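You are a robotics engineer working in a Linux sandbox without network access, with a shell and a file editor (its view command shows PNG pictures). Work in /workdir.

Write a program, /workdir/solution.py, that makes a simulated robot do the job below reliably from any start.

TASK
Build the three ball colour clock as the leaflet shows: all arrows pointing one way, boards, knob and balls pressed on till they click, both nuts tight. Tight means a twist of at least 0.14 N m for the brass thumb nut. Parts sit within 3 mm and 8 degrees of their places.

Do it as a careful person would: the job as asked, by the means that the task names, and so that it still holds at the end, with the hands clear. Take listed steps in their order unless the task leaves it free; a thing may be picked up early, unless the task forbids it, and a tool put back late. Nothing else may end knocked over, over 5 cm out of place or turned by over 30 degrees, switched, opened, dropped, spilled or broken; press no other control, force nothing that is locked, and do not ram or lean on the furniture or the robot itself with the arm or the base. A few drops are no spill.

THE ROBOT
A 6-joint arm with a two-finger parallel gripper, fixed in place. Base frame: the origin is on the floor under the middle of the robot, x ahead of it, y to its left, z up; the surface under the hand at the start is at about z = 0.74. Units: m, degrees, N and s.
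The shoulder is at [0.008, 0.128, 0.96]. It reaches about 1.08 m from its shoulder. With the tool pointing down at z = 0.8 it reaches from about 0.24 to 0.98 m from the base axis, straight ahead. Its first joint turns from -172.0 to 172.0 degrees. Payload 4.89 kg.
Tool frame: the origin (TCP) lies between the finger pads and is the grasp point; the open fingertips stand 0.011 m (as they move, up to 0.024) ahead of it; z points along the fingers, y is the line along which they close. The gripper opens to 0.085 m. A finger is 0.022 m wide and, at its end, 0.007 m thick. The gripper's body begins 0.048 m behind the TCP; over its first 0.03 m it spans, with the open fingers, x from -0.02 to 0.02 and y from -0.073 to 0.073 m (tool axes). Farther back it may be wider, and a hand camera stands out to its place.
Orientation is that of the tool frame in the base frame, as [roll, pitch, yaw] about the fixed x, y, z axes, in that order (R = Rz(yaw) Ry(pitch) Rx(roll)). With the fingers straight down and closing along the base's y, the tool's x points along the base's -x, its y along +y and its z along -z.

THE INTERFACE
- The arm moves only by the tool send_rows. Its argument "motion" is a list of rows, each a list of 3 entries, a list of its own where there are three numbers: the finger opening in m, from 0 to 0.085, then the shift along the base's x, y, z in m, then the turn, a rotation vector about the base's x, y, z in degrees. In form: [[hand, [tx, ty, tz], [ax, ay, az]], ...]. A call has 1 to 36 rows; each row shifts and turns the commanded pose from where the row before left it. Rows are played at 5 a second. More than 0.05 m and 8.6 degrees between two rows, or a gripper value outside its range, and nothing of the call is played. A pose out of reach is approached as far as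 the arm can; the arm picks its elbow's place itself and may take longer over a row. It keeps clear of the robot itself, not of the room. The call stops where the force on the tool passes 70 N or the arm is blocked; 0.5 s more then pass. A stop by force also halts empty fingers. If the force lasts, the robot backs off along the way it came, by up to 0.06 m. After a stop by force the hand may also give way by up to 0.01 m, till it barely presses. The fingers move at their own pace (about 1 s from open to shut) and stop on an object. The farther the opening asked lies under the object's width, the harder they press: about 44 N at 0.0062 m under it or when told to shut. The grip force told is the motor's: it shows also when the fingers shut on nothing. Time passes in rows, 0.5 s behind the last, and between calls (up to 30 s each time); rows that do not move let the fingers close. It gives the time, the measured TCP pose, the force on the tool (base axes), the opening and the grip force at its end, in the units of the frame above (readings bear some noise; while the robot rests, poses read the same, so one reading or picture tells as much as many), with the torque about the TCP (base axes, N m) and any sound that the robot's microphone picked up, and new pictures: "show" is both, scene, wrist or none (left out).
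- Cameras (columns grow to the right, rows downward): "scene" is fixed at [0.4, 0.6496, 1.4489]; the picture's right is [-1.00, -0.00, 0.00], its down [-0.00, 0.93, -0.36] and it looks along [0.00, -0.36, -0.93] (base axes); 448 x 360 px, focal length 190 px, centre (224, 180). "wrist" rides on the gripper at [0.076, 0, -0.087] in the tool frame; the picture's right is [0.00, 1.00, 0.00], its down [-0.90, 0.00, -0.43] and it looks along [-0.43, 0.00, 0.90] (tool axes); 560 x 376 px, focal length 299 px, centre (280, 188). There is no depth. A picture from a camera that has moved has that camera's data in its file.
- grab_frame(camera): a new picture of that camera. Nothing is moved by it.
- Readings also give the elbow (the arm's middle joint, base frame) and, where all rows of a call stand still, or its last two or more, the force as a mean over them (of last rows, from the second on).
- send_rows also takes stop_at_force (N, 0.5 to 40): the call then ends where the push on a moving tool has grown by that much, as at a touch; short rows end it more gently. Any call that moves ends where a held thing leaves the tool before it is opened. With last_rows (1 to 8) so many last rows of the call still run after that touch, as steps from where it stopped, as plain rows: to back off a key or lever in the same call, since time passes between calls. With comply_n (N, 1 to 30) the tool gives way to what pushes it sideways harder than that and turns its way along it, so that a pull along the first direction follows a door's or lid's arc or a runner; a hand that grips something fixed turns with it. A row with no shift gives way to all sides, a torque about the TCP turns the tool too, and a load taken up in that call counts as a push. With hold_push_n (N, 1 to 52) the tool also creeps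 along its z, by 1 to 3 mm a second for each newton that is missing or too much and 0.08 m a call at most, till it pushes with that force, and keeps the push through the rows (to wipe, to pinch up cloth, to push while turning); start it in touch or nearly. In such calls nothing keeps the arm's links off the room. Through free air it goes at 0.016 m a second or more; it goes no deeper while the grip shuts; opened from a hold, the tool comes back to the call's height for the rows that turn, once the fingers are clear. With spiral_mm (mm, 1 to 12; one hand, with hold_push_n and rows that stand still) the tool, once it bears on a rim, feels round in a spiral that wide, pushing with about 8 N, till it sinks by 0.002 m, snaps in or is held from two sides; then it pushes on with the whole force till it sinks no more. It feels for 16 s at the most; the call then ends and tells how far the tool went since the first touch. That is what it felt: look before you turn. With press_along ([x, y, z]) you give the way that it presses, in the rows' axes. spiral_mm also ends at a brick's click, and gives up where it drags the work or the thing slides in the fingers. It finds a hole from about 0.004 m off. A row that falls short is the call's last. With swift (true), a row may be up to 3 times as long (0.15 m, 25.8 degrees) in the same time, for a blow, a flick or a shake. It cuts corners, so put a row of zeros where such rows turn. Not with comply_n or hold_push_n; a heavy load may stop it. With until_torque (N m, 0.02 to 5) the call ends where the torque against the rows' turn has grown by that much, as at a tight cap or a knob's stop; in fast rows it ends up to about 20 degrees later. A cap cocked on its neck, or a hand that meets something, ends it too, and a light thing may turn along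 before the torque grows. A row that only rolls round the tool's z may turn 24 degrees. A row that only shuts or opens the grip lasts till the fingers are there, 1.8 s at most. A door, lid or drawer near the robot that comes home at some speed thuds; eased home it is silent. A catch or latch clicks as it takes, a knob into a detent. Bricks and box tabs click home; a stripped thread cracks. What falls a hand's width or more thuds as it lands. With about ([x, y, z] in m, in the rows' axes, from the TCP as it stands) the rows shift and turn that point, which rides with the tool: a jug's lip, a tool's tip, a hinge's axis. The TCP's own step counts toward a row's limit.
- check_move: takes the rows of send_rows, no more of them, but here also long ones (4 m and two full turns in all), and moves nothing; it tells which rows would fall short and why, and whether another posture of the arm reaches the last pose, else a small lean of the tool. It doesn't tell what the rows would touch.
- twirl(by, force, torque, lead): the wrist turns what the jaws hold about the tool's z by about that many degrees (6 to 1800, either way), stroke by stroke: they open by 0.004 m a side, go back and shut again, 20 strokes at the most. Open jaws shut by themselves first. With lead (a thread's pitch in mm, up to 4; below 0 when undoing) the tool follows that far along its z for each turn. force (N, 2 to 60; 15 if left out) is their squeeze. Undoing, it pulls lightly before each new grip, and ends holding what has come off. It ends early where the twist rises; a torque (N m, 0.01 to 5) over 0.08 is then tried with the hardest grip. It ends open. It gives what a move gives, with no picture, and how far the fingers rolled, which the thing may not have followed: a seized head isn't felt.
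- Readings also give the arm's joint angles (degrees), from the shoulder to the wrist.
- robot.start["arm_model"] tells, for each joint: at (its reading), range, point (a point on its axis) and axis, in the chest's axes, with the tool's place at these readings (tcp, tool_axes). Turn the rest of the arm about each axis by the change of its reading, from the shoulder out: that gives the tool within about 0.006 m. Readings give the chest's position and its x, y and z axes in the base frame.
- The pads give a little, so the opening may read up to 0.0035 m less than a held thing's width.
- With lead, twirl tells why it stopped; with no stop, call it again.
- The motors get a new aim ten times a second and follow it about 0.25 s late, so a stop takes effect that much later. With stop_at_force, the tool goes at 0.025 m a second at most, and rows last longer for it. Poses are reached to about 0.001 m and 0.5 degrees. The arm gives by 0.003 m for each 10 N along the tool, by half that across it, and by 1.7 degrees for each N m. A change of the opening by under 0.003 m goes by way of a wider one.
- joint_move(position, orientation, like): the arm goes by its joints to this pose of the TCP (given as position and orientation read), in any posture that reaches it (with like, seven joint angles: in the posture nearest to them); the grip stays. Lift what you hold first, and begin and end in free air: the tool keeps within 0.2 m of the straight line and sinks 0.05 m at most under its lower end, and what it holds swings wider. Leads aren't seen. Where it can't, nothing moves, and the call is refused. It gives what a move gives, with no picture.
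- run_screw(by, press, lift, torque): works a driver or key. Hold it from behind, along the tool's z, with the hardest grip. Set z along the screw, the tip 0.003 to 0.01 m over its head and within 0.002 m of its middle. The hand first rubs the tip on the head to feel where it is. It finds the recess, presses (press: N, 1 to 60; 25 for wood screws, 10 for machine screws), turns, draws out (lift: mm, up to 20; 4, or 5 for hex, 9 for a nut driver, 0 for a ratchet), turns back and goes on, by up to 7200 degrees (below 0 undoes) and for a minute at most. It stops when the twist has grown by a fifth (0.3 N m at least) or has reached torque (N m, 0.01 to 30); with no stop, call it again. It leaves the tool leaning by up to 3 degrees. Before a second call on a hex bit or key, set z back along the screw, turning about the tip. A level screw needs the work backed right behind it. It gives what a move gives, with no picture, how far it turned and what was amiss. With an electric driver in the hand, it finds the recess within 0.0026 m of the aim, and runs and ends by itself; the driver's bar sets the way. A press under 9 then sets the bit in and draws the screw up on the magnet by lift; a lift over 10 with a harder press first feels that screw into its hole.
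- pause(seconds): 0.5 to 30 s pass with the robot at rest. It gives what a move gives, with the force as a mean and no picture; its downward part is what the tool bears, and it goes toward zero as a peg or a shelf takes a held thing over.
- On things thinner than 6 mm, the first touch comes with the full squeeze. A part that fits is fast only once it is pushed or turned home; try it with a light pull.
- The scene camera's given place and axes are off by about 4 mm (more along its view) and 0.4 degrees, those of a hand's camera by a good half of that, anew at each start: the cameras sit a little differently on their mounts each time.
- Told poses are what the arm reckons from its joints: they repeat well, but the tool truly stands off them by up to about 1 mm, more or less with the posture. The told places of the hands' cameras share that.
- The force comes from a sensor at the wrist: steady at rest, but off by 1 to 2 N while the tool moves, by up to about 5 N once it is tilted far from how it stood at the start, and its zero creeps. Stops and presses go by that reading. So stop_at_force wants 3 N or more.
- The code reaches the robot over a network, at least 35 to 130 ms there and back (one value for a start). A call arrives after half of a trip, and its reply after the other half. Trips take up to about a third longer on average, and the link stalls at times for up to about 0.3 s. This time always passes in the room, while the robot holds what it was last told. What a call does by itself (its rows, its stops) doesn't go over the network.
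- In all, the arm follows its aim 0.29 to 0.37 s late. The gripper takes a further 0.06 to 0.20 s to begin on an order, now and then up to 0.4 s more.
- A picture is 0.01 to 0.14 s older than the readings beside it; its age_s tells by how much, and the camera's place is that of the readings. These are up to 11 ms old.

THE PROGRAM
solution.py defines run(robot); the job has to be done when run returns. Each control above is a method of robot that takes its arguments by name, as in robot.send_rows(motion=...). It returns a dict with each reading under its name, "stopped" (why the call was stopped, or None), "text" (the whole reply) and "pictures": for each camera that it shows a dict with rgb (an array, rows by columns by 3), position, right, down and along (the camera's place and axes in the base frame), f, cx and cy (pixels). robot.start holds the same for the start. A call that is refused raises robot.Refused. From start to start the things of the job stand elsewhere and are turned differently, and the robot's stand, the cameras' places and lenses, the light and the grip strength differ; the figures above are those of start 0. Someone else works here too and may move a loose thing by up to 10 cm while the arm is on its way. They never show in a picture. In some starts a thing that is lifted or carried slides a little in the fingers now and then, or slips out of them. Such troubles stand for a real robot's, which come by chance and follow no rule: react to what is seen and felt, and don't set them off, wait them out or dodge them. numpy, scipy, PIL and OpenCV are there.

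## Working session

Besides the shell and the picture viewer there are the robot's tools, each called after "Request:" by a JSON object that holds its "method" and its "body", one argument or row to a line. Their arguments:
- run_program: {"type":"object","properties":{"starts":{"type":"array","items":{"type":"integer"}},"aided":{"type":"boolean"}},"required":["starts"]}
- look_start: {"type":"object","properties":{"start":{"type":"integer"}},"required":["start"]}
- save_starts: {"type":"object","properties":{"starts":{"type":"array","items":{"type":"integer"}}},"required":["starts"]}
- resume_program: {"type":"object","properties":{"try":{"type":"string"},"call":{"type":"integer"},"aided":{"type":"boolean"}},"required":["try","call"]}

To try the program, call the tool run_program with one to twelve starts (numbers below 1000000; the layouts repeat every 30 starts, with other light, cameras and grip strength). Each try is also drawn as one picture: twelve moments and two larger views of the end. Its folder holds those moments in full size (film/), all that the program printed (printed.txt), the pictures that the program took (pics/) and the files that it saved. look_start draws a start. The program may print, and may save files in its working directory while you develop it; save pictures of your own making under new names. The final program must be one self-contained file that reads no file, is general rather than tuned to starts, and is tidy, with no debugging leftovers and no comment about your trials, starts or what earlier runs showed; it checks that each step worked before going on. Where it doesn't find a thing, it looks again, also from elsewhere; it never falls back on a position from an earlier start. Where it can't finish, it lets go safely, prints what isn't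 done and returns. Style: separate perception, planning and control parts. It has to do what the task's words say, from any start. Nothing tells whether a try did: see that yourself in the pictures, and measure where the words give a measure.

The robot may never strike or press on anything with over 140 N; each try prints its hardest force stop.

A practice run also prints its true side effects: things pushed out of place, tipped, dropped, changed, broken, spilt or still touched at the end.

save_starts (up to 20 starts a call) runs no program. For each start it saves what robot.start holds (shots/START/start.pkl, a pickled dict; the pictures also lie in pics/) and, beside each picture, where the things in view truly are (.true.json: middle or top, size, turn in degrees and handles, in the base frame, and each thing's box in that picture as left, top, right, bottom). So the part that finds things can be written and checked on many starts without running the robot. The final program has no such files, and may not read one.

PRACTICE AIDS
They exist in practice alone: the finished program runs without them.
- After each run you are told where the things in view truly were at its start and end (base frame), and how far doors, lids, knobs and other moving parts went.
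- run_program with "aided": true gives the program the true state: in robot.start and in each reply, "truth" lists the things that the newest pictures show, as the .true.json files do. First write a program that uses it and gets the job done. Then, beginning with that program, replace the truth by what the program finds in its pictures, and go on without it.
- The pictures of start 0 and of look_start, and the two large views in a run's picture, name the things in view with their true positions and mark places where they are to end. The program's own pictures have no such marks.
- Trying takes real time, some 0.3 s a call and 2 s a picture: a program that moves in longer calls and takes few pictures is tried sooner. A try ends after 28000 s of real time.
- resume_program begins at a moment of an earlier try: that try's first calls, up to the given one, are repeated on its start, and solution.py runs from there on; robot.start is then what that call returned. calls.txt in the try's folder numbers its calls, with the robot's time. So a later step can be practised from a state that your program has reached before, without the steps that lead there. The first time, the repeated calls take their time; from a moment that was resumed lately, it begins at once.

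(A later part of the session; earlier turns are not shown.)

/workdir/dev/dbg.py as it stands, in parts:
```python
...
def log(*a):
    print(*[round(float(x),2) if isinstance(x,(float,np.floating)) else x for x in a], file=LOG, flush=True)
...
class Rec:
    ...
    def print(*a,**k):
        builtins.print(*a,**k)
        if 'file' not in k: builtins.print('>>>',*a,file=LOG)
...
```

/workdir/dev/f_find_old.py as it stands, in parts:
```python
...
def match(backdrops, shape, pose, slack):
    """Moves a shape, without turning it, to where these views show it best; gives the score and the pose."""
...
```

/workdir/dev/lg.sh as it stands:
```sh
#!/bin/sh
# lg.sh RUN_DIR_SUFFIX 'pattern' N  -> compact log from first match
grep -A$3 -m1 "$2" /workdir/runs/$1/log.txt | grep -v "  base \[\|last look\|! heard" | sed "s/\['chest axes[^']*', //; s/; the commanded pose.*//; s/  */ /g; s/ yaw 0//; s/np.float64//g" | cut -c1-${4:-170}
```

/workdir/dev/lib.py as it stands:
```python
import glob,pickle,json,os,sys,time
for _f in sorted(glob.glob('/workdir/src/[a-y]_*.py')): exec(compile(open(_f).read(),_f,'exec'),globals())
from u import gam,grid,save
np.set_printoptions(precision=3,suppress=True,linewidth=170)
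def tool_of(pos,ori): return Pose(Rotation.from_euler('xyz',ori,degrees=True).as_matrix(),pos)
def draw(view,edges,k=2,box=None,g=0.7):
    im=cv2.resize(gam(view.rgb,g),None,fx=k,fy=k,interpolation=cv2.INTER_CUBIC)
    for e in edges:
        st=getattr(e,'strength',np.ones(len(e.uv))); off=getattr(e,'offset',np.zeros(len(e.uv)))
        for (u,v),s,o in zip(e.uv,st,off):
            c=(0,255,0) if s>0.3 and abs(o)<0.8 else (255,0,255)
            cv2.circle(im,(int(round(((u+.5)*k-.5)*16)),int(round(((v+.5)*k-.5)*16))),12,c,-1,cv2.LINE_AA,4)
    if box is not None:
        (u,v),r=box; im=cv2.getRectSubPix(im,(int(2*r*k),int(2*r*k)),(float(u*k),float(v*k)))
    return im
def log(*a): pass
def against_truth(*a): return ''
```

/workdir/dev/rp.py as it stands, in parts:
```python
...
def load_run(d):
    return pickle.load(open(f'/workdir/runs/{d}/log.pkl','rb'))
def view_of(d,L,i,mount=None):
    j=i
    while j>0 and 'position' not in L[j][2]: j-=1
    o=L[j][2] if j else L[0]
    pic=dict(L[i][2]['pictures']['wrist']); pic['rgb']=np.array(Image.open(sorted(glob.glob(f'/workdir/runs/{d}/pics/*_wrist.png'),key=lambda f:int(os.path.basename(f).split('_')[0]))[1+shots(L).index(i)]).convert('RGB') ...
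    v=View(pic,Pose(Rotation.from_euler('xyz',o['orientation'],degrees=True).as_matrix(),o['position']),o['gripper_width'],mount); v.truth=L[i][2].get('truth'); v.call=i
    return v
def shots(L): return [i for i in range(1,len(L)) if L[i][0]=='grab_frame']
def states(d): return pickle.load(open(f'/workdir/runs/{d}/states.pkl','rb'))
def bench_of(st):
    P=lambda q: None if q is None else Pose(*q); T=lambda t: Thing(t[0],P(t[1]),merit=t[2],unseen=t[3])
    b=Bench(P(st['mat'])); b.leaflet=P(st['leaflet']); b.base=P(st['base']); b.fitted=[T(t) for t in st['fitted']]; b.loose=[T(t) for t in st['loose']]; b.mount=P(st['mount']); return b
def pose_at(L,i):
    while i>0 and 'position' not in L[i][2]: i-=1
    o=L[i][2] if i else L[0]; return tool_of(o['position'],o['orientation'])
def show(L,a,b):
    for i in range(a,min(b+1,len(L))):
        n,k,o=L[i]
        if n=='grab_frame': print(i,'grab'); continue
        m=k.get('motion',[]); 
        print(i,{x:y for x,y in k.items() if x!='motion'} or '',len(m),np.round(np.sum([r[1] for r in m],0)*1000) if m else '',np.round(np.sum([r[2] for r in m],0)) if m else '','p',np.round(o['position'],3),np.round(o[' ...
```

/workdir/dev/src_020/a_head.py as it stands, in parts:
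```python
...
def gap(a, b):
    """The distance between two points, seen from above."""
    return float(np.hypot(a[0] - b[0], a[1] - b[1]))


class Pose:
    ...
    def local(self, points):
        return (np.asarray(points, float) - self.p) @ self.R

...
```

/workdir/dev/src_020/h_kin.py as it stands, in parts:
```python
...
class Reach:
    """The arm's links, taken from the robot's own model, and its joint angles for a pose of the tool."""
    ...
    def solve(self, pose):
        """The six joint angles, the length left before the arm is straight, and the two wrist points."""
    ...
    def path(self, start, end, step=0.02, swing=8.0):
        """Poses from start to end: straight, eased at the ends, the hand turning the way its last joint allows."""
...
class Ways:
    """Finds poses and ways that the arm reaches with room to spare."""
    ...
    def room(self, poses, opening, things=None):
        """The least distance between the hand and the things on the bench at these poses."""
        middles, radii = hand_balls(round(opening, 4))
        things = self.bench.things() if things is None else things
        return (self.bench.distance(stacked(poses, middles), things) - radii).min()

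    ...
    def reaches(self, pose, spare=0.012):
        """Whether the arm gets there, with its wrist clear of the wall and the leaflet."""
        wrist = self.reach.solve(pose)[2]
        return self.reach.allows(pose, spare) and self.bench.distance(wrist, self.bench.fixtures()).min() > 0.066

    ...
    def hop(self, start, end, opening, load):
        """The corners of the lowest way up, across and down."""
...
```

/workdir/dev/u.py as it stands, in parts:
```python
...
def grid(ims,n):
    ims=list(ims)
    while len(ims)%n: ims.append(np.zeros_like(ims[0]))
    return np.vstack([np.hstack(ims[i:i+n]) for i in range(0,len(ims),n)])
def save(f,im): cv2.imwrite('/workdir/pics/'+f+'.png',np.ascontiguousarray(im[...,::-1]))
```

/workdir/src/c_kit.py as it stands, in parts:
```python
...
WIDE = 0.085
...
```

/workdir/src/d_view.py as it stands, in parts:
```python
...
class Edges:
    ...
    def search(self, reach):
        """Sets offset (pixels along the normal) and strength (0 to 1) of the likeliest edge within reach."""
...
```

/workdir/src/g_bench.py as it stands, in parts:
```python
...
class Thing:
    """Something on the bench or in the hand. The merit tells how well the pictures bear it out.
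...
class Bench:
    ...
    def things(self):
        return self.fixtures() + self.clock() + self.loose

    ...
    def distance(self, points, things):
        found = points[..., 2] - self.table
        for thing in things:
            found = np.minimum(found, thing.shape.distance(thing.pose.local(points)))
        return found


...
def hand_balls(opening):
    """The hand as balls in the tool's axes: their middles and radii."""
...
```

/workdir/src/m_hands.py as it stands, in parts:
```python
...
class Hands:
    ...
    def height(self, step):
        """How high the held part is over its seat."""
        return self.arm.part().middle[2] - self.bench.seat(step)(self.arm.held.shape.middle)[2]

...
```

```bash
cd /workdir/dev; export OMP_NUM_THREADS=1; python3 - <<'E'
from rp import *
J=[]
for d in glob.glob('/workdir/runs/02[01]_*'):
    L=load_run(os.path.basename(d))
    J+=[np.r_[np.delete(c[2]['joint angles'],2),'reach' in c[2]['text']] for c in L[1:] if 'joint angles' in c[2]]
J=np.array(J); print(J.min(0),J.max(0)); print(np.unique(np.round(J[J[:,1]<-11]),axis=0).astype(int).tolist())
print('== 64'); d='021_start64'; L=load_run(d); show(L,72,84)
b=bench_of(states(d)[-1]); w=Ways(b,Reach(L[0])); p=pose_at(L,len(L)-1); print(p.p, w.room([p],WIDE), w.height(p,WIDE), w.reaches(p,0.003), w.reach.solve(p)[:2])
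print('== 61'); d='021_start61'; L=load_run(d); show(L,522,527)
b=bench_of(states(d)[-1]); w=Ways(b,Reach(L[0])); p=pose_at(L,527); print([(t.kind,round(w.room([p],0.0517,[t])*1000,1)) for t in b.things()], b.mat.local(b.leaflet.p), b.leaflet.yaw, b.leaflet.tilt)
E
./lg.sh 021_start64 "^blue board t" 14
```

```text
[ -24.4  -23.1   14.1   40.2   33.4 -172.2    0. ] [ 97.2  83.3 150.1 234.  125.2 172.    1. ]
[[-9, -19, 142, 142, 66, 130, 0], [1, -11, 128, 109, 61, 74, 0], [11, -23, 138, 112, 60, 85, 0], [54, -17, 143, 156, 94, -147, 1], [58, -14, 141, 157, 96, -170, 0], [59, -16, 142, 156, 97, -168, 0], [59, -16, 143, 156, 97, -165, 1], [66, -17, 140, 143, 113, -132, 1], [67, -17, 140, 143, 113, -132, 1], [67, -17, 140, 144, 113, -132, 1], [67, -17, 140, 145, 111, -136, 1], [67, -16, 140, 143, 113, -132, 1], [67, -16, 140, 143, 113, -131, 1]]
== 64
72  2 [0. 0. 0.] [0. 0. 0.] p [0.337 0.61  0.777] [-180.   -0.   45.] F [-0.1, 0.6, 0.0] w 0.0775 j [  54.   40.   94.  134.   90. -171.]  
73  6 [ 0. -0. 45.] [0. 0. 0.] p [0.337 0.61  0.822] [-180.   -0.   45.] F [0.0, 0.5, -0.4] w 0.0775 j [  54.   36.   93.  128.   90. -171.]  
74  2 [0. 0. 0.] [0. 0. 0.] p [0.337 0.61  0.822] [-180.   -0.   45.] F [-0.1, 0.3, -0.8] w 0.0853 j [  54.   36.   93.  128.   90. -171.]  
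75  5 [-6. -6. 29.] [-11.  11.  -0.] p [0.33  0.604 0.851] [180.  15.  45.] F [0.5, -1.1, 0.1] w 0.0853 j [  54.   38.   79.  103.   88. -172.]  
76 grab
77  2 [0. 0. 0.] [0. 0. 0.] p [0.33  0.604 0.851] [180.  15.  45.] F [0.7, -0.2, -0.2] w 0.0853 j [  54.   38.   79.  103.   88. -172.]  
78  3 [1. 1. 9.] [0. 0. 0.] p [0.331 0.605 0.86 ] [180.  15.  45.] F [1.2, -1.5, -0.4] w 0.0853 j [  54.   38.   78.  102.   88. -172.]  
79  2 [0. 0. 0.] [0. 0. 0.] p [0.331 0.605 0.86 ] [180.  15.  45.] F [1.1, -1.5, -0.3] w 0.0853 j [  54.   38.   78.  102.   88. -172.]  
80  2 [0. 0. 0.] [0. 0. 0.] p [0.331 0.605 0.86 ] [180.  15.  45.] F [1.2, -1.5, -0.1] w 0.0853 j [  54.   38.   78.  102.   88. -172.]  
81  3 [1. 1. 9.] [0. 0. 0.] p [0.332 0.606 0.868] [180.  15.  45.] F [0.6, -1.2, -0.5] w 0.0853 j [  53.   38.   78.  101.   88. -172.]  
82  2 [0. 0. 0.] [0. 0. 0.] p [0.332 0.606 0.868] [180.  15.  45.] F [0.3, -1.5, -0.7] w 0.0853 j [  53.   38.   78.  101.   88. -172.]  
83  2 [0. 0. 0.] [0. 0. 0.] p [0.332 0.606 0.868] [180.  15.  45.] F [0.6, -1.6, -0.7] w 0.0853 j [  53.   38.   78.  101.   88. -172.]  
84  3 [1. 1. 9.] [0. 0. 0.] p [0.333 0.606 0.878] [180.  15.  45.] F [0.3, -0.8, 0.3] w 0.0853 j [  53.   37.   77.   99.   88. -172.]  
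[0.335 0.609 0.92 ] 0.11792090915688017 0.1669824383314843 False (array([  53.409,   35.487,   73.273,   93.877,   88.106, -172.165]), np.float64(0.16112347353256895))
== 61
522 grab
523 {'stop_at_force': 6} 6 [ -1.  -0. -10.] [ 0.  0. -0.] p [0.419 0.645 0.802] [ 180.  -16. -132.] F [0.2, 0.6, 0.8] w 0.0524 j [50. 52. 62. 98. 89.  2.]  
524 {'stop_at_force': 6} 3 [ 0. -0.  0.] [-0. -0.  0.] p [0.42  0.645 0.802] [ 180.  -16. -132.] F [0.0, 0.8, 0.9] w 0.0524 j [50. 52. 61. 98. 89.  2.]  
525 {'stop_at_force': 6} 10 [ -2.  -3. -22.] [-0. -0.  0.] p [0.418 0.644 0.79 ] [-180.  -16. -132.] F [-0.4, -0.1, 1.2] w 0.0524 j [ 50.  53.  63. 100.  89.   2.] stopped in row 8: the force on the tool chang 
526  6 [ 4.  5. 45.] [-0. -0. -0.] p [0.423 0.648 0.834] [-180.  -16. -132.] F [-0.4, 1.0, 0.1] w 0.0524 j [50. 51. 58. 94. 90.  2.]  
527  2 [0. 0. 0.] [0. 0. 0.] p [0.423 0.648 0.834] [ 180.  -16. -132.] F [-0.1, 0.6, 0.1] w 0.0852 j [50. 52. 58. 93. 89.  2.]  
[('mat', np.float64(71.5)), ('wall', np.float64(71.5)), ('leaflet', np.float64(28.0)), ('base', np.float64(71.5)), ('red', np.float64(71.5)), ('blue', np.float64(71.5)), ('green', np.float64(71.5)), ('green', np.float64(71.5)), ('green', np.float64(71.5)), ('knob', np.float64(71.5)), ('spacer', np.float64(71.5)), ('spacer', np.float64(71.5)), ('bar', np.float64(71.5)), ('nut', np.float64(71.5)), ('nut', np.float64(71.5)), ('ball', np.float64(71.5)), ('ball', np.float64(71.5)), ('nut', np.float64(71.5)), ('ball', np.float64(40.5))] [0.022 0.225 0.002] -33.37639514837126 61.76067447187243
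blue board t = 113.4 call 51
 inspect blue -> blue 0.73 tilt 10 T: [-0.3 -0.3 -0.1] yaw -1 tilt 9
 grasp direct pitch 0 off 0.0 cost 0.35 margin 6.0 at [-0.19 -0.17 0.02]
 gripped 70.0 69.8 27.0 [-1.2, 0.9, 2.3] [-0.08 -0. 0.35]
 held [-0.11 0.07 0.41 0.15 0.71 0.67] 0.63 rev 0.44 w 70.0 T: [-0.7 -0.4 -0.2] yaw -1 tilt 9
 held [ 0.17 0.05 -0.07 -0.13 -0.79 -0.12] 0.49 rev 0.35 w 70.0 T: [-0.6 -0.5 -0. ] yaw -0 tilt 1
 touch 0.4 entry 8.0 [0.1, -0.2, -0.4]
>>> blue board: there is no place to look from
blue board t = 169.1 call 79
>>> blue board: there is no place to look from
blue board t = 174.1 call 82
>>> blue board: there is no place to look from
```

```bash
cd /workdir/dev; export OMP_NUM_THREADS=1; rm -f ../pics/a.png; python3 - <<'E'
from rp import *
ims=[]
d='021_start61'; L=load_run(d); S=shots(L); ims+=[view_of(d,L,i).rgb for i in (S[S.index(522)-1],522)]
d='021_start76'; L=load_run(d); st=states(d); print([(s['call'],len(s['fitted'])) for s in st]); S=shots(L)
c=[s['call'] for s in st if len(s['fitted'])==5]
ims+=[view_of(d,L,i).rgb for i in ([k for k in S if k<=c[1]][-1],[k for k in S if k<=c[2]][-1])]
d='021_start89'; L=load_run(d); S=shots(L); st=states(d); c=[s['call'] for s in st if len(s['fitted'])==7]; print(c)
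ims+=[view_of(d,L,i).rgb for i in [k for k in S if k<=c[1]][-6:-4]]
save('a',grid([gam(i,0.8) for i in ims],2))
E
./lg.sh 021_start76 "^knob t" 40 150| head -32;  ./lg.sh 021_start89 "^right spacer t" 22 150
```

```text
[(23, 0), (52, 1), (79, 2), (107, 3), (135, 4), (163, 5), (186, 5), (241, 5), (293, 5), (325, 5), (349, 5)]
[246]
knob t = 331.2 call 163
 inspect knob -> knob 0.78 tilt 0 T: [0.1 0. 0. ] tilt 0
 grasp direct pitch 0 off 0.0 cost 0.0 margin 6.0 at [-0.31 -0.03 0.02]
 gripped 17.8 17.4 27.6 [0.2, 0.2, 0.5] [-0.46 -0. 0.03]
 held [-0.56 -0.16 0.13 0.06 -1.28 0. ] 0.47 w 17.8 T: [ 0.1 -0.7 -0.9] tilt 3
 ! stopped in row 19: the held thing left the tool
>>> knob: the part slipped out of the fingers
search [('bar', 0.75, 6), ('ball', 0.7, 0), ('ball', 0.73, 0), ('ball', 0.59, 0), ('nut', 0.86, 0), ('nut', 0.79, 90), ('spacer', 0.76, 0), ('spacer',
knob t = 374.3 call 186
 inspect knob -> knob 0.76 tilt 0 T: [-0.7 -0.2 0.2] tilt 0
 grasp direct pitch 0 off 0.0 cost 0.0 margin 6.0 at [-0.2 -0.01 0.02]
 gripped 16.8 17.1 27.3 [0.2, 0.5, 0.3] [ 0.25 -0. -0.11]
 held [ 0.07 -0.08 0.26 -0.16 1.85 0.01] 0.69 w 16.8 T: [-0.5 0.1 -1.4] tilt 0
 held [ 0.04 0.01 0.01 -0. 0.01 0. ] 0.16 w 15.7 T: [ -2.2 -0.6 -44.2] tilt 2
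 touch 4.0 entry 9.5 [0.1, 0.3, 0.7]
 press 11 [0.1, 0.1, 1.3] stopped in row 7: th
 press 18 [0.2, 0.1, 1.5] stopped in row 10: t
 press 28 [-0.7, 0.4, 4.4] stopped in row 13: t
 measured 1.17 3.32 1.51 0.41 fast False T: [-14.7 -13.2 6.6] tilt 89
 press 11 [0.1, 0.3, 2.0] stopped in row 7: th
 press 18 [-0.2, 0.2, 2.2] stopped in row 10: t
 press 28 [-0.3, 0.0, 4.8] stopped in row 14: t
 measured 0.6 2.62 1.85 0.37 fast False T: [-14.1 -12.2 5.8] tilt 89
 press 11 [-0.3, 0.3, 1.1] stopped in row 7: th
 press 18 [-0.5, 0.2, 1.8] stopped in row 9: th
 press 28 [-0.5, -0.1, 5.1] stopped in row 13: t
 measured 0.59 3.09 0.96 0.34 fast False T: [-13.9 -13.1 6.3] tilt 89
>>> knob: the part isn't on its seat
knob t = 495.1 call 241
 inspect knob -> knob 0.24 tilt 4 T: [-13.7 -12.9 5.1] tilt 89
 inspect knob -> knob 0.22 tilt 7 T: [-13.7 -12.4 4.7] tilt 89
 inspect knob -> knob 0.26 tilt 17 T: [-13.6 -12.1 4.6] tilt 89
right spacer t = 518.4 call 246
 inspect nut -> spacer 0.63 tilt 90 T: [ 0.3 -0.6 0.2] tilt 90
 grasp staged pitch 25 off -0.01 cost 5.25 margin 6.0 at [-0.01 -0.16 0.01]
 gripped 13.9 15.1 38.8 [0.2, 0.0, 1.0] [ 0.17 0. -0.41]
 held [-0.64 -0.01 0.09 -0.03 -0.58 -0.14] 0.61 w 13.9 T: [-0.9 -0.4 0.3] tilt 89
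 park [ 0.17 -0.1 0.03] [46. 46. 0.] tilt 179.4
 held [-0.16 -0.04 -0.09 -0.03 1.83 -0.12] 0.99 w 13.9 T: [-0.2 -0.5 0.8] tilt 0
search [('bar', 0.86, 13), ('ball', 0.72, 0), ('ball', 0.7, 0), ('nut', 0.9, 0), ('ball', 0.63, 0), ('nut', 0.74, 0)]
>>> right spacer: something lies where the part was to be put down
 park [ 0.17 -0.09 0.03] [46. 46. 0.] tilt 178.72
 held [ 0.1 0.01 -0.04 0.01 0.21 0.06] 0.99 w 13.9 T: [-0.1 -0.4 0.4] tilt 1
search [('bar', 0.86, 13), ('ball', 0.72, 0), ('ball', 0.7, 0), ('nut', 0.9, 0), ('ball', 0.63, 0), ('nut', 0.74, 0), ('spacer', 0.44, 90)]
>>> right spacer: something lies where the part was to be put down
 park [ 0.17 -0.09 0.03] [46. 46. 0.] tilt 178.52
 held [ 0.1 0.02 -0.01 0.03 -0.03 0.13] 0.99 w 13.9 T: [-0.1 -0.5 1. ] tilt 1
search [('bar', 0.86, 13), ('ball', 0.72, 0), ('ball', 0.7, 0), ('nut', 0.9, 0), ('ball', 0.63, 0), ('nut', 0.74, 0), ('spacer', 0.44, 90)]
>>> right spacer: something lies where the part was to be put down
 park [ 0.17 -0.09 0.03] [46. 46. 0.] tilt 178.56
 held [ 0.07 -0.01 0.01 0.01 0.08 0.06] 0.99 w 13.9 T: [-0.4 -0.9 0.6] tilt 0
search [('bar', 0.86, 13), ('ball', 0.72, 0), ('ball', 0.7, 0), ('nut', 0.9, 0), ('ball', 0.63, 0), ('nut', 0.74, 0), ('spacer', 0.44, 90)]
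>>> right spacer: something lies where the part was to be put down
 park [ 0.17 -0.09 0.03] [46. 46. 0.] tilt 178.49Traceback (most recent call last):
  File "<stdin>", line 8, in <module>
IndexError: list index out of range
```

View /workdir/pics/a.png

```text
The path /workdir/pics/a.png does not exist. Please provide a valid path.
```

```bash
cd /workdir/dev; export OMP_NUM_THREADS=1; rm -f ../pics/a.png; python3 - <<'E'
from rp import *
ims=[]
d='021_start61'; L=load_run(d); S=shots(L); ims+=[view_of(d,L,i).rgb for i in (S[S.index(522)-1],522)]
d='021_start76'; L=load_run(d); S=shots(L); show(L,198,208); show(L,176,178)
ims+=[view_of(d,L,i).rgb for i in ([k for k in S if k>200][0],[k for k in S if k<=241][-1])]
d='021_start89'; L=load_run(d); S=shots(L); show(L,264,268)
ims+=[view_of(d,L,i).rgb for i in [k for k in S if k>258][:2]]
save('a',grid([gam(i,0.8) for i in ims],2))
E
```

```text
198  2 [0. 0. 0.] [0. 0. 0.] p [0.341 0.572 0.776] [-180.    0.  -22.] F [0.2, 0.5, 0.3] w 0.0168 j [  52.   36.  100.  137.   90. -107.]  
199  6 [ 0.  0. 12.] [0. 0. 0.] p [0.341 0.572 0.788] [-180.    0.  -22.] F [0.5, 0.1, -0.2] w 0.0168 j [  52.   35.  100.  135.   90. -107.]  
200  5 [-0. -0. 35.] [0. 0. 0.] p [0.341 0.572 0.822] [-180.    0.  -22.] F [0.4, 0.4, -0.5] w 0.0168 j [  52.   32.   99.  131.   90. -107.]  
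201 grab
202  12 [ 153. -117.   -1.] [ 0.  2. 40.] p [0.494 0.454 0.821] [-180.    2.   19.] F [-0.3, 0.2, 0.0] w 0.0157 j [  34.   32.   99.  129.   89. -165.]  
203 grab
204 {'stop_at_force': 6} 5 [-0. -0. -8.] [-0.  0.  0.] p [0.494 0.455 0.814] [-180.    2.   19.] F [0.0, 0.4, 0.2] w 0.0157 j [  34.   32.   99.  129.   89. -165.]  
205 {'stop_at_force': 6} 3 [ 0. -0. -0.] [ 0. -0. -0.] p [0.494 0.455 0.814] [-180.    2.   19.] F [-0.1, 0.2, 0.6] w 0.0157 j [  34.   32.   99.  129.   89. -165.]  
206 {'stop_at_force': 5.0} 16 [  0.   0. -16.] [0. 0. 0.] p [0.494 0.455 0.804] [-180.    2.   19.] F [0.1, 0.3, 0.7] w 0.0157 j [  34.   33.   99.  130.   89. -165.] stopped in row 13: the force on the tool chan 
207 {'stop_at_force': 11} 14 [  0.   0. -14.] [0. 0. 0.] p [0.494 0.455 0.804] [-180.    2.   19.] F [0.1, 0.1, 1.3] w 0.0157 j [  34.   33.   99.  130.   89. -165.] stopped in row 7: the force on the tool chang 
208 {'stop_at_force': 18} 17 [  0.   0. -17.] [0. 0. 0.] p [0.494 0.455 0.804] [-180.    2.   19.] F [0.2, 0.1, 1.5] w 0.0157 j [  34.   34.   99.  130.   89. -165.] stopped in row 10: the force on the tool chan 
176  6 [ 0.  0. 12.] [0. 0. 0.] p [0.25  0.63  0.788] [180.   0. 109.] F [-0.3, 0.0, -0.1] w 0.0178 j [ 61.  37.  96. 133.  90. 132.]  
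177  5 [ 0.  0. 35.] [0. 0. 0.] p [0.25  0.629 0.823] [180.   0. 109.] F [0.1, 0.1, -0.3] w 0.0178 j [ 61.  34.  95. 129.  90. 132.]  
178 grab
264 {'stop_at_force': 5.0} 12 [  0.   0. -34.] [0. 0. 0.] p [0.367 0.348 0.782] [-180.  -65.  134.] F [0.4, 0.2, 1.3] w 0.0139 j [  7.  34. 118. 100.  44.  29.] stopped in row 12: the force on the tool chan 
265  6 [ 0.  0. 40.] [0. 0. 0.] p [0.367 0.348 0.822] [-180.  -65.  134.] F [0.4, -0.3, 0.5] w 0.0139 j [  7.  29. 118.  94.  44.  29.]  
266  12 [ 18. -18. 131.] [-35. -35.   0.] p [0.385 0.331 0.953] [180. -15. 135.] F [-0.2, 0.0, 0.3] w 0.0139 j [ 21.   0. 118. 112.  76.  65.]  
267 grab
268  8 [-97.  96. -16.] [-28. -28.  -0.] p [0.289 0.428 0.937] [180.  25. 135.] F [-0.2, -0.3, -0.7] w 0.0139 j [ 58.  10. 112. 117. 114. 104.]  
```

View /workdir/pics/a.png

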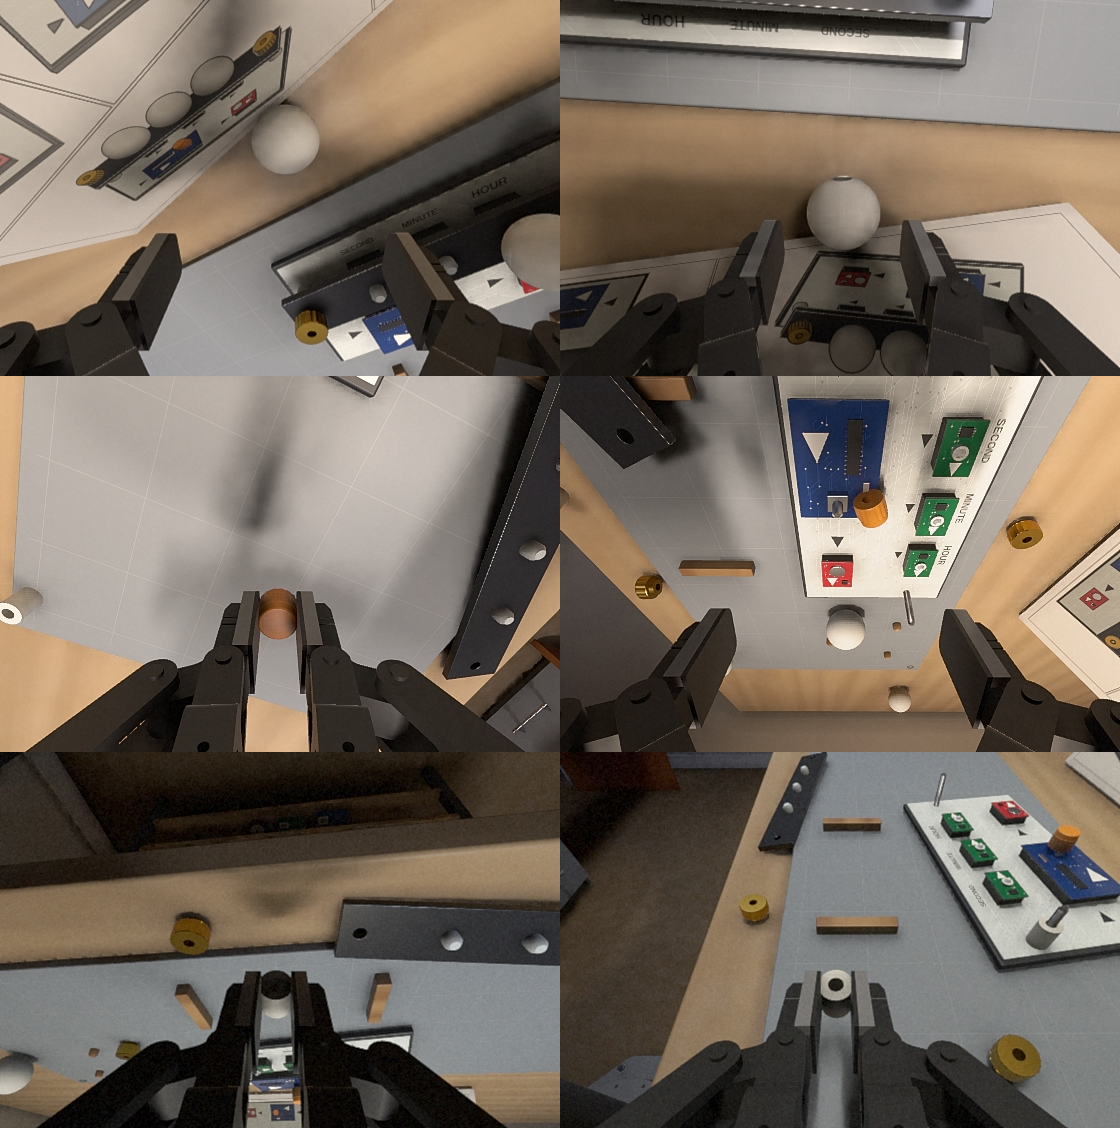

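```bash
cd /workdir/dev; export OMP_NUM_THREADS=1; rm -f ../pics/a.png; python3 - <<'E'
from rp import *
d='021_start89'; L=load_run(d); show(L,261,263); print([ (t['name'],t['centre'],t['size']) for t in L[263][2]['truth'] if 'spacer' in t['name']])
b=bench_of(states(d)[-1]); w=Ways(b,Reach(L[0])); p=pose_at(L,264); print([(t.kind,round(float(w.room([p],0.014,[t]))*1000,1)) for t in b.things()]); print(w.reach.solve(p)[2], b.mat.local(w.reach.solve(p)[2]), b.mat.local(p.p))
for i in range(264,len(L)):
    if L[i][0]=='send_rows' and L[i][2]['stopped']: show(L,i,i)
print(L[264][2]['text'][-400:])
d='021_start61'; L=load_run(d); b=bench_of(states(d)[-1]); w=Ways(b,Reach(L[0])); p=pose_at(L,525); lf=Thing('leaflet',b.leaflet)
m,r=hand_balls(0.052); dd=lf.shape.distance(lf.pose.local(p(m)))-r; print('61',dd.min(),m[dd.argmin()], lf.shape.distance(lf.pose.local(w.reach.solve(p)[2])))
print([t for t in L[522][2]['truth'] if 'leaf' in t['name']], b.leaflet([0,0.1485,0]))
d='021_start76'; L=load_run(d); ims=[view_of(d,L,203).rgb]
d='021_start74'; L=load_run(d); ims+=[view_of(d,L,shots(L)[-1]).rgb]
save('a',grid([gam(i,0.8) for i in ims],2))
E
./lg.sh 021_start74 "^knob t" 9 150
```

```text
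261 grab
262  29 [187. -65.  -3.] [ 16. 104. -52.] p [0.367 0.348 0.81 ] [-180.  -65.  134.] F [-0.1, 0.3, 1.0] w 0.0139 j [  7.  30. 118.  96.  44.  29.]  
263 grab
[('cream spacer', [0.353, 0.363, 0.796], [0.015, 0.015, 0.018]), ('cream spacer', [0.406, 0.503, 0.767], [0.015, 0.015, 0.018])]
[('mat', 13.8), ('wall', 21.8), ('leaflet', 21.8), ('base', 21.8), ('red', 21.8), ('blue', 21.8), ('green', 21.8), ('green', 21.8), ('green', 21.8), ('knob', 21.8), ('spacer', 21.8), ('bar', 21.8), ('ball', 11.8), ('ball', 21.8), ('nut', 21.8), ('nut', 21.8), ('ball', 21.8), ('nut', 21.8)]
[[0.522 0.193 0.886]
 [0.478 0.052 0.965]] [[ 0.39  -0.095  0.146]
 [ 0.458 -0.226  0.225]] [ 0.171 -0.095  0.042]
264 {'stop_at_force': 5.0} 12 [  0.   0. -34.] [0. 0. 0.] p [0.367 0.348 0.782] [-180.  -65.  134.] F [0.4, 0.2, 1.3] w 0.0139 j [  7.  34. 118. 100.  44.  29.] stopped in row 12: the force on the tool chan 
273 {'stop_at_force': 5.0} 12 [  0.   0. -34.] [0. 0. 0.] p [0.368 0.349 0.783] [179. -65. 136.] F [0.6, 0.2, 1.1] w 0.0139 j [  7.  34. 118. 100.  44.  28.] stopped in row 12: the force on the tool chan 
282 {'stop_at_force': 5.0} 12 [  0.   0. -34.] [0. 0. 0.] p [0.367 0.348 0.783] [-180.  -65.  135.] F [0.3, 0.4, 1.8] w 0.0139 j [  7.  34. 118. 100.  44.  29.] stopped in row 12: the force on the tool chan 
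291 {'stop_at_force': 5.0} 12 [  0.   0. -35.] [0. 0. 0.] p [0.366 0.349 0.782] [180. -65. 135.] F [0.5, 0.1, 0.9] w 0.0139 j [  7.  34. 118. 100.  44.  29.] stopped in row 12: the force on the tool chan 
300 {'stop_at_force': 5.0} 12 [  0.   0. -34.] [0. 0. 0.] p [0.366 0.349 0.782] [180. -65. 135.] F [0.5, -0.6, 0.5] w 0.0139 j [  7.  34. 118. 100.  44.  29.] stopped in row 12: the force on the tool chan 
309 {'stop_at_force': 5.0} 12 [  0.   0. -33.] [0. 0. 0.] p [0.367 0.348 0.781] [180. -65. 135.] F [0.4, 0.1, 1.5] w 0.0139 j [  7.  34. 118. 100.  44.  29.] stopped in row 12: the force on the tool chan 
318 {'stop_at_force': 5.0} 12 [  0.   0. -35.] [0. 0. 0.] p [0.368 0.348 0.782] [-180.  -65.  135.] F [1.0, 0.3, 0.1] w 0.0139 j [  7.  34. 118.  99.  44.  29.] stopped in row 12: the force on the tool chan 
327 {'stop_at_force': 5.0} 12 [  0.   0. -34.] [0. 0. 0.] p [0.368 0.349 0.782] [180. -65. 135.] F [0.9, 0.4, -0.3] w 0.0139 j [  7.  34. 118. 100.  44.  29.] stopped in row 12: the force on the tool chan 
oint angles: [7.2, 34.2, 0.0, 118.1, 100.0, 44.4, 29.1]
elbow: [0.2961, 0.037, 1.3119]
joints allow a turn about the tool's z of: [140.0, -200.0]
chest position: [-0.0001, -0.0002, 0.96]
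chest axes: [[1.0, 0.0, 0.0], [0.0, 1.0, 0.0], [0.0, 0.0, 1.0]]
stopped in row 12: the force on the tool changed by as much as was asked; the commanded pose now lies on the row's line, as far along as the tool got
61 0.012913354108415168 [-0.011  0.033  0.02 ] [0.086 0.197]
[{'name': 'colour clock leaflet', 'centre': [0.541, 0.69, 0.873], 'size': [0.42, 0.193, 0.265], 'yaw': -34.0, 'tilt': 0, 'foot_top_z': [0.74, 1.005]}] [0.527 0.67  0.872]
knob t = 322.3 call 162
 inspect knob -> knob 0.82 tilt 90 T: [-0.2 0.1 0.3] tilt 89
 grasp staged pitch 16 off 0.0 cost 1.72 margin 6.0 at [-0.28 0.15 0.01]
 gripped 16.7 16.9 23.4 [-1.1, -0.1, 1.3] [ 1.02 -0. 0.24]
 held [0.5 0.1 0.23 0.05 2.38 0.33] 0.66 w 16.7 T: [-0.3 -1. -0.2] tilt 89
 park [ 0.23 -0.08 0.04] [ 11. -11. 0.] tilt 87.62
 held [-0.07 0.04 0.22 0.01 0.01 0.06] 0.7 w 16.7 T: [-0.4 -0.2 -0.7] tilt 89
 inspect knob -> knob 0.7 tilt 90 T: [-0.9 0.4 0.3] tilt 89
 grasp staged pitch 0 off 0.0 cost 0.0 margin 6.0 at [ 0.22 -0.08 0.02]
```

View /workdir/pics/a.png

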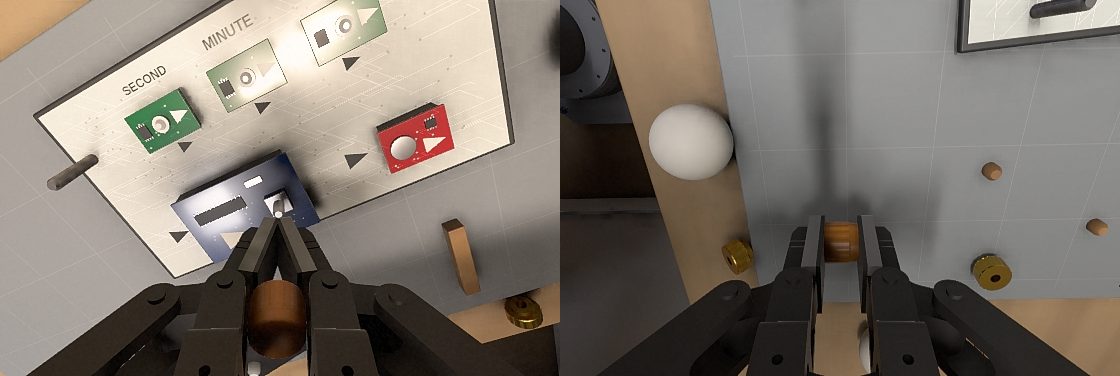

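```bash
cd /workdir/dev; export OMP_NUM_THREADS=1
python3 - <<'E'
import re,glob
for f in sorted(glob.glob('/workdir/runs/02[01]_*/log.txt')):
    out=[];step='';last=''
    for l in open(f):
        m=re.match(r'(.*) t = ',l)
        if m: step=m.group(1).split()[-1] if 'board' not in m.group(1) else m.group(1).split()[-2]
        m=re.match(r'\s+gripped (\S+) \S+ (\S+)',l)
        if m:
            grip=m.group(2)
            if step in('knob','spacer','nut'): out.append(step[0]+m.group(1))
        m=re.match(r'\s+held \[(.*?)\] (\S+)',l)
        if m:
            v=[float(x) for x in m.group(1).split()]
            if max(map(abs,v[:3]))>1.6 or max(map(abs,v[3:]))>4.5 or float(m.group(2))<0.36: out.append('<%s %s s%s>'%(step,' '.join('%.0f'%x for x in v),m.group(2)))
        m=re.search(r'row (\d+): the held thing left',l)
        if m: out.append('**%s OUT r%s**'%(step,m.group(1)))
    print(f.split('/')[3][4:],'grip',grip,' '.join(out))
from rp import *
for d in ('020_start5','021_start67','021_start69','021_start76'):
    L=load_run(d)
    for i in range(1,len(L)):
        if 'left the tool' in (L[i][2]['stopped'] or ''):
            m=L[i][1]['motion']; r=int(re.search(r'row (\d+)',L[i][2]['stopped']).group(1)); t0=[L[j][2]['time'] for j in range(i) if j and L[j][0]=='send_rows' and L[j][1]['motion'][0][0]==0 and L[j-1][1].get('motion',[[0]])[0][0]>0][-1]
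            print(d,i,'rows',len(m),'at',r,'since grip %.1f'%(L[i][2]['time']-t0),'row shift',np.round(np.linalg.norm(m[r-3][1])*1000),np.round(np.linalg.norm(m[r-3][2])),'w',L[i][2]['gripper_width'],'moved %.0f'%(1000*gap(pose_at(L,i).p,pose_at(L,i-1).p)),[l for l in L[i][2]['text'].split('\n') if l.startswith('heard')])
E
```

```text
start5 grip 42.7 <green 1 -0 -3 1 5 -2 s0.55> k16.7 s14.9 s14.9 n21.9 **nut OUT r20** n21.6 n21.6 <ball -3 -0 1 -0 -0 -0 s0.83> <ball -0 -0 -2 -0 0 -0 s0.85>
start6 grip 23.2 <green -2 -0 4 -0 0 -0 s0.61> k17.6 <knob -1 -0 4 -0 2 0 s0.44> s14.7 s14.4 n22.1 n22.1
start60 grip 39.2 k16.7 s14.1 s14.7 n22.0 n21.6
start61 grip 25.5 k16.8 <knob -2 0 -0 0 1 -0 s0.66> s14.4 s13.9 n21.6 n22.1 <ball -2 0 4 -0 -0 -0 s0.98>
start62 grip 32.5 <blue 0 -0 3 -1 0 0 s0.59> k17.5 <knob 0 0 2 0 9 -0 s0.6> s14.0 s14.9 n21.9 n21.9 <ball -2 -0 -1 -0 -0 -0 s0.75> <ball -2 -0 -3 0 0 0 s0.43>
start64 grip 27.0 
start67 grip 20.5 <red 2 -0 1 0 2 0 s0.61> k17.5 <knob 0 -0 2 -0 10 0 s0.62> s14.9 s14.9 n22.1 **nut OUT r11** n22.1
start69 grip 43.5 <green 2 0 0 0 8 -0 s0.65> k17.9 <knob -0 -0 2 -0 10 0 s0.57> s14.8 **spacer OUT r10** s14.1 s14.1 n22.0 n21.3 n21.3 **nut OUT r27** n21.7
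start70 grip 23.9 k17.5 <knob 1 -0 1 -0 21 0 s0.54> s14.0 s14.0 n21.8 n21.1
start74 grip 24.2 k16.7 k14.8 k15.1 k14.8
start76 grip 27.3 k17.8 **knob OUT r19** k16.8 <knob 0 0 0 -0 0 0 s0.16>
start79 grip 34.1 k16.8 s14.9 s14.9 n22.1 n21.1 n21.6
start82 grip 30.4 k16.9 <knob -0 0 1 0 9 -0 s0.57> s14.3 s14.3 n21.6 n21.3 n21.3 n21.6 <ball -2 0 -3 -0 0 -0 s0.84>
start89 grip 38.8 k17.7 s14.9 s13.9
020_start5 353 rows 36 at 20 since grip 8.8 row shift 13.0 7.0 w 0.0 moved 186 []
021_start67 299 rows 28 at 11 since grip 6.3 row shift 12.0 7.0 w 0.0 moved 97 []
021_start69 231 rows 19 at 10 since grip 6.4 row shift 9.0 7.0 w 0.0 moved 70 []
021_start69 405 rows 30 at 27 since grip 9.8 row shift 1.0 6.0 w 0.0 moved 28 []
021_start76 179 rows 36 at 19 since grip 8.2 row shift 8.0 7.0 w 0.0 moved 141 []
```

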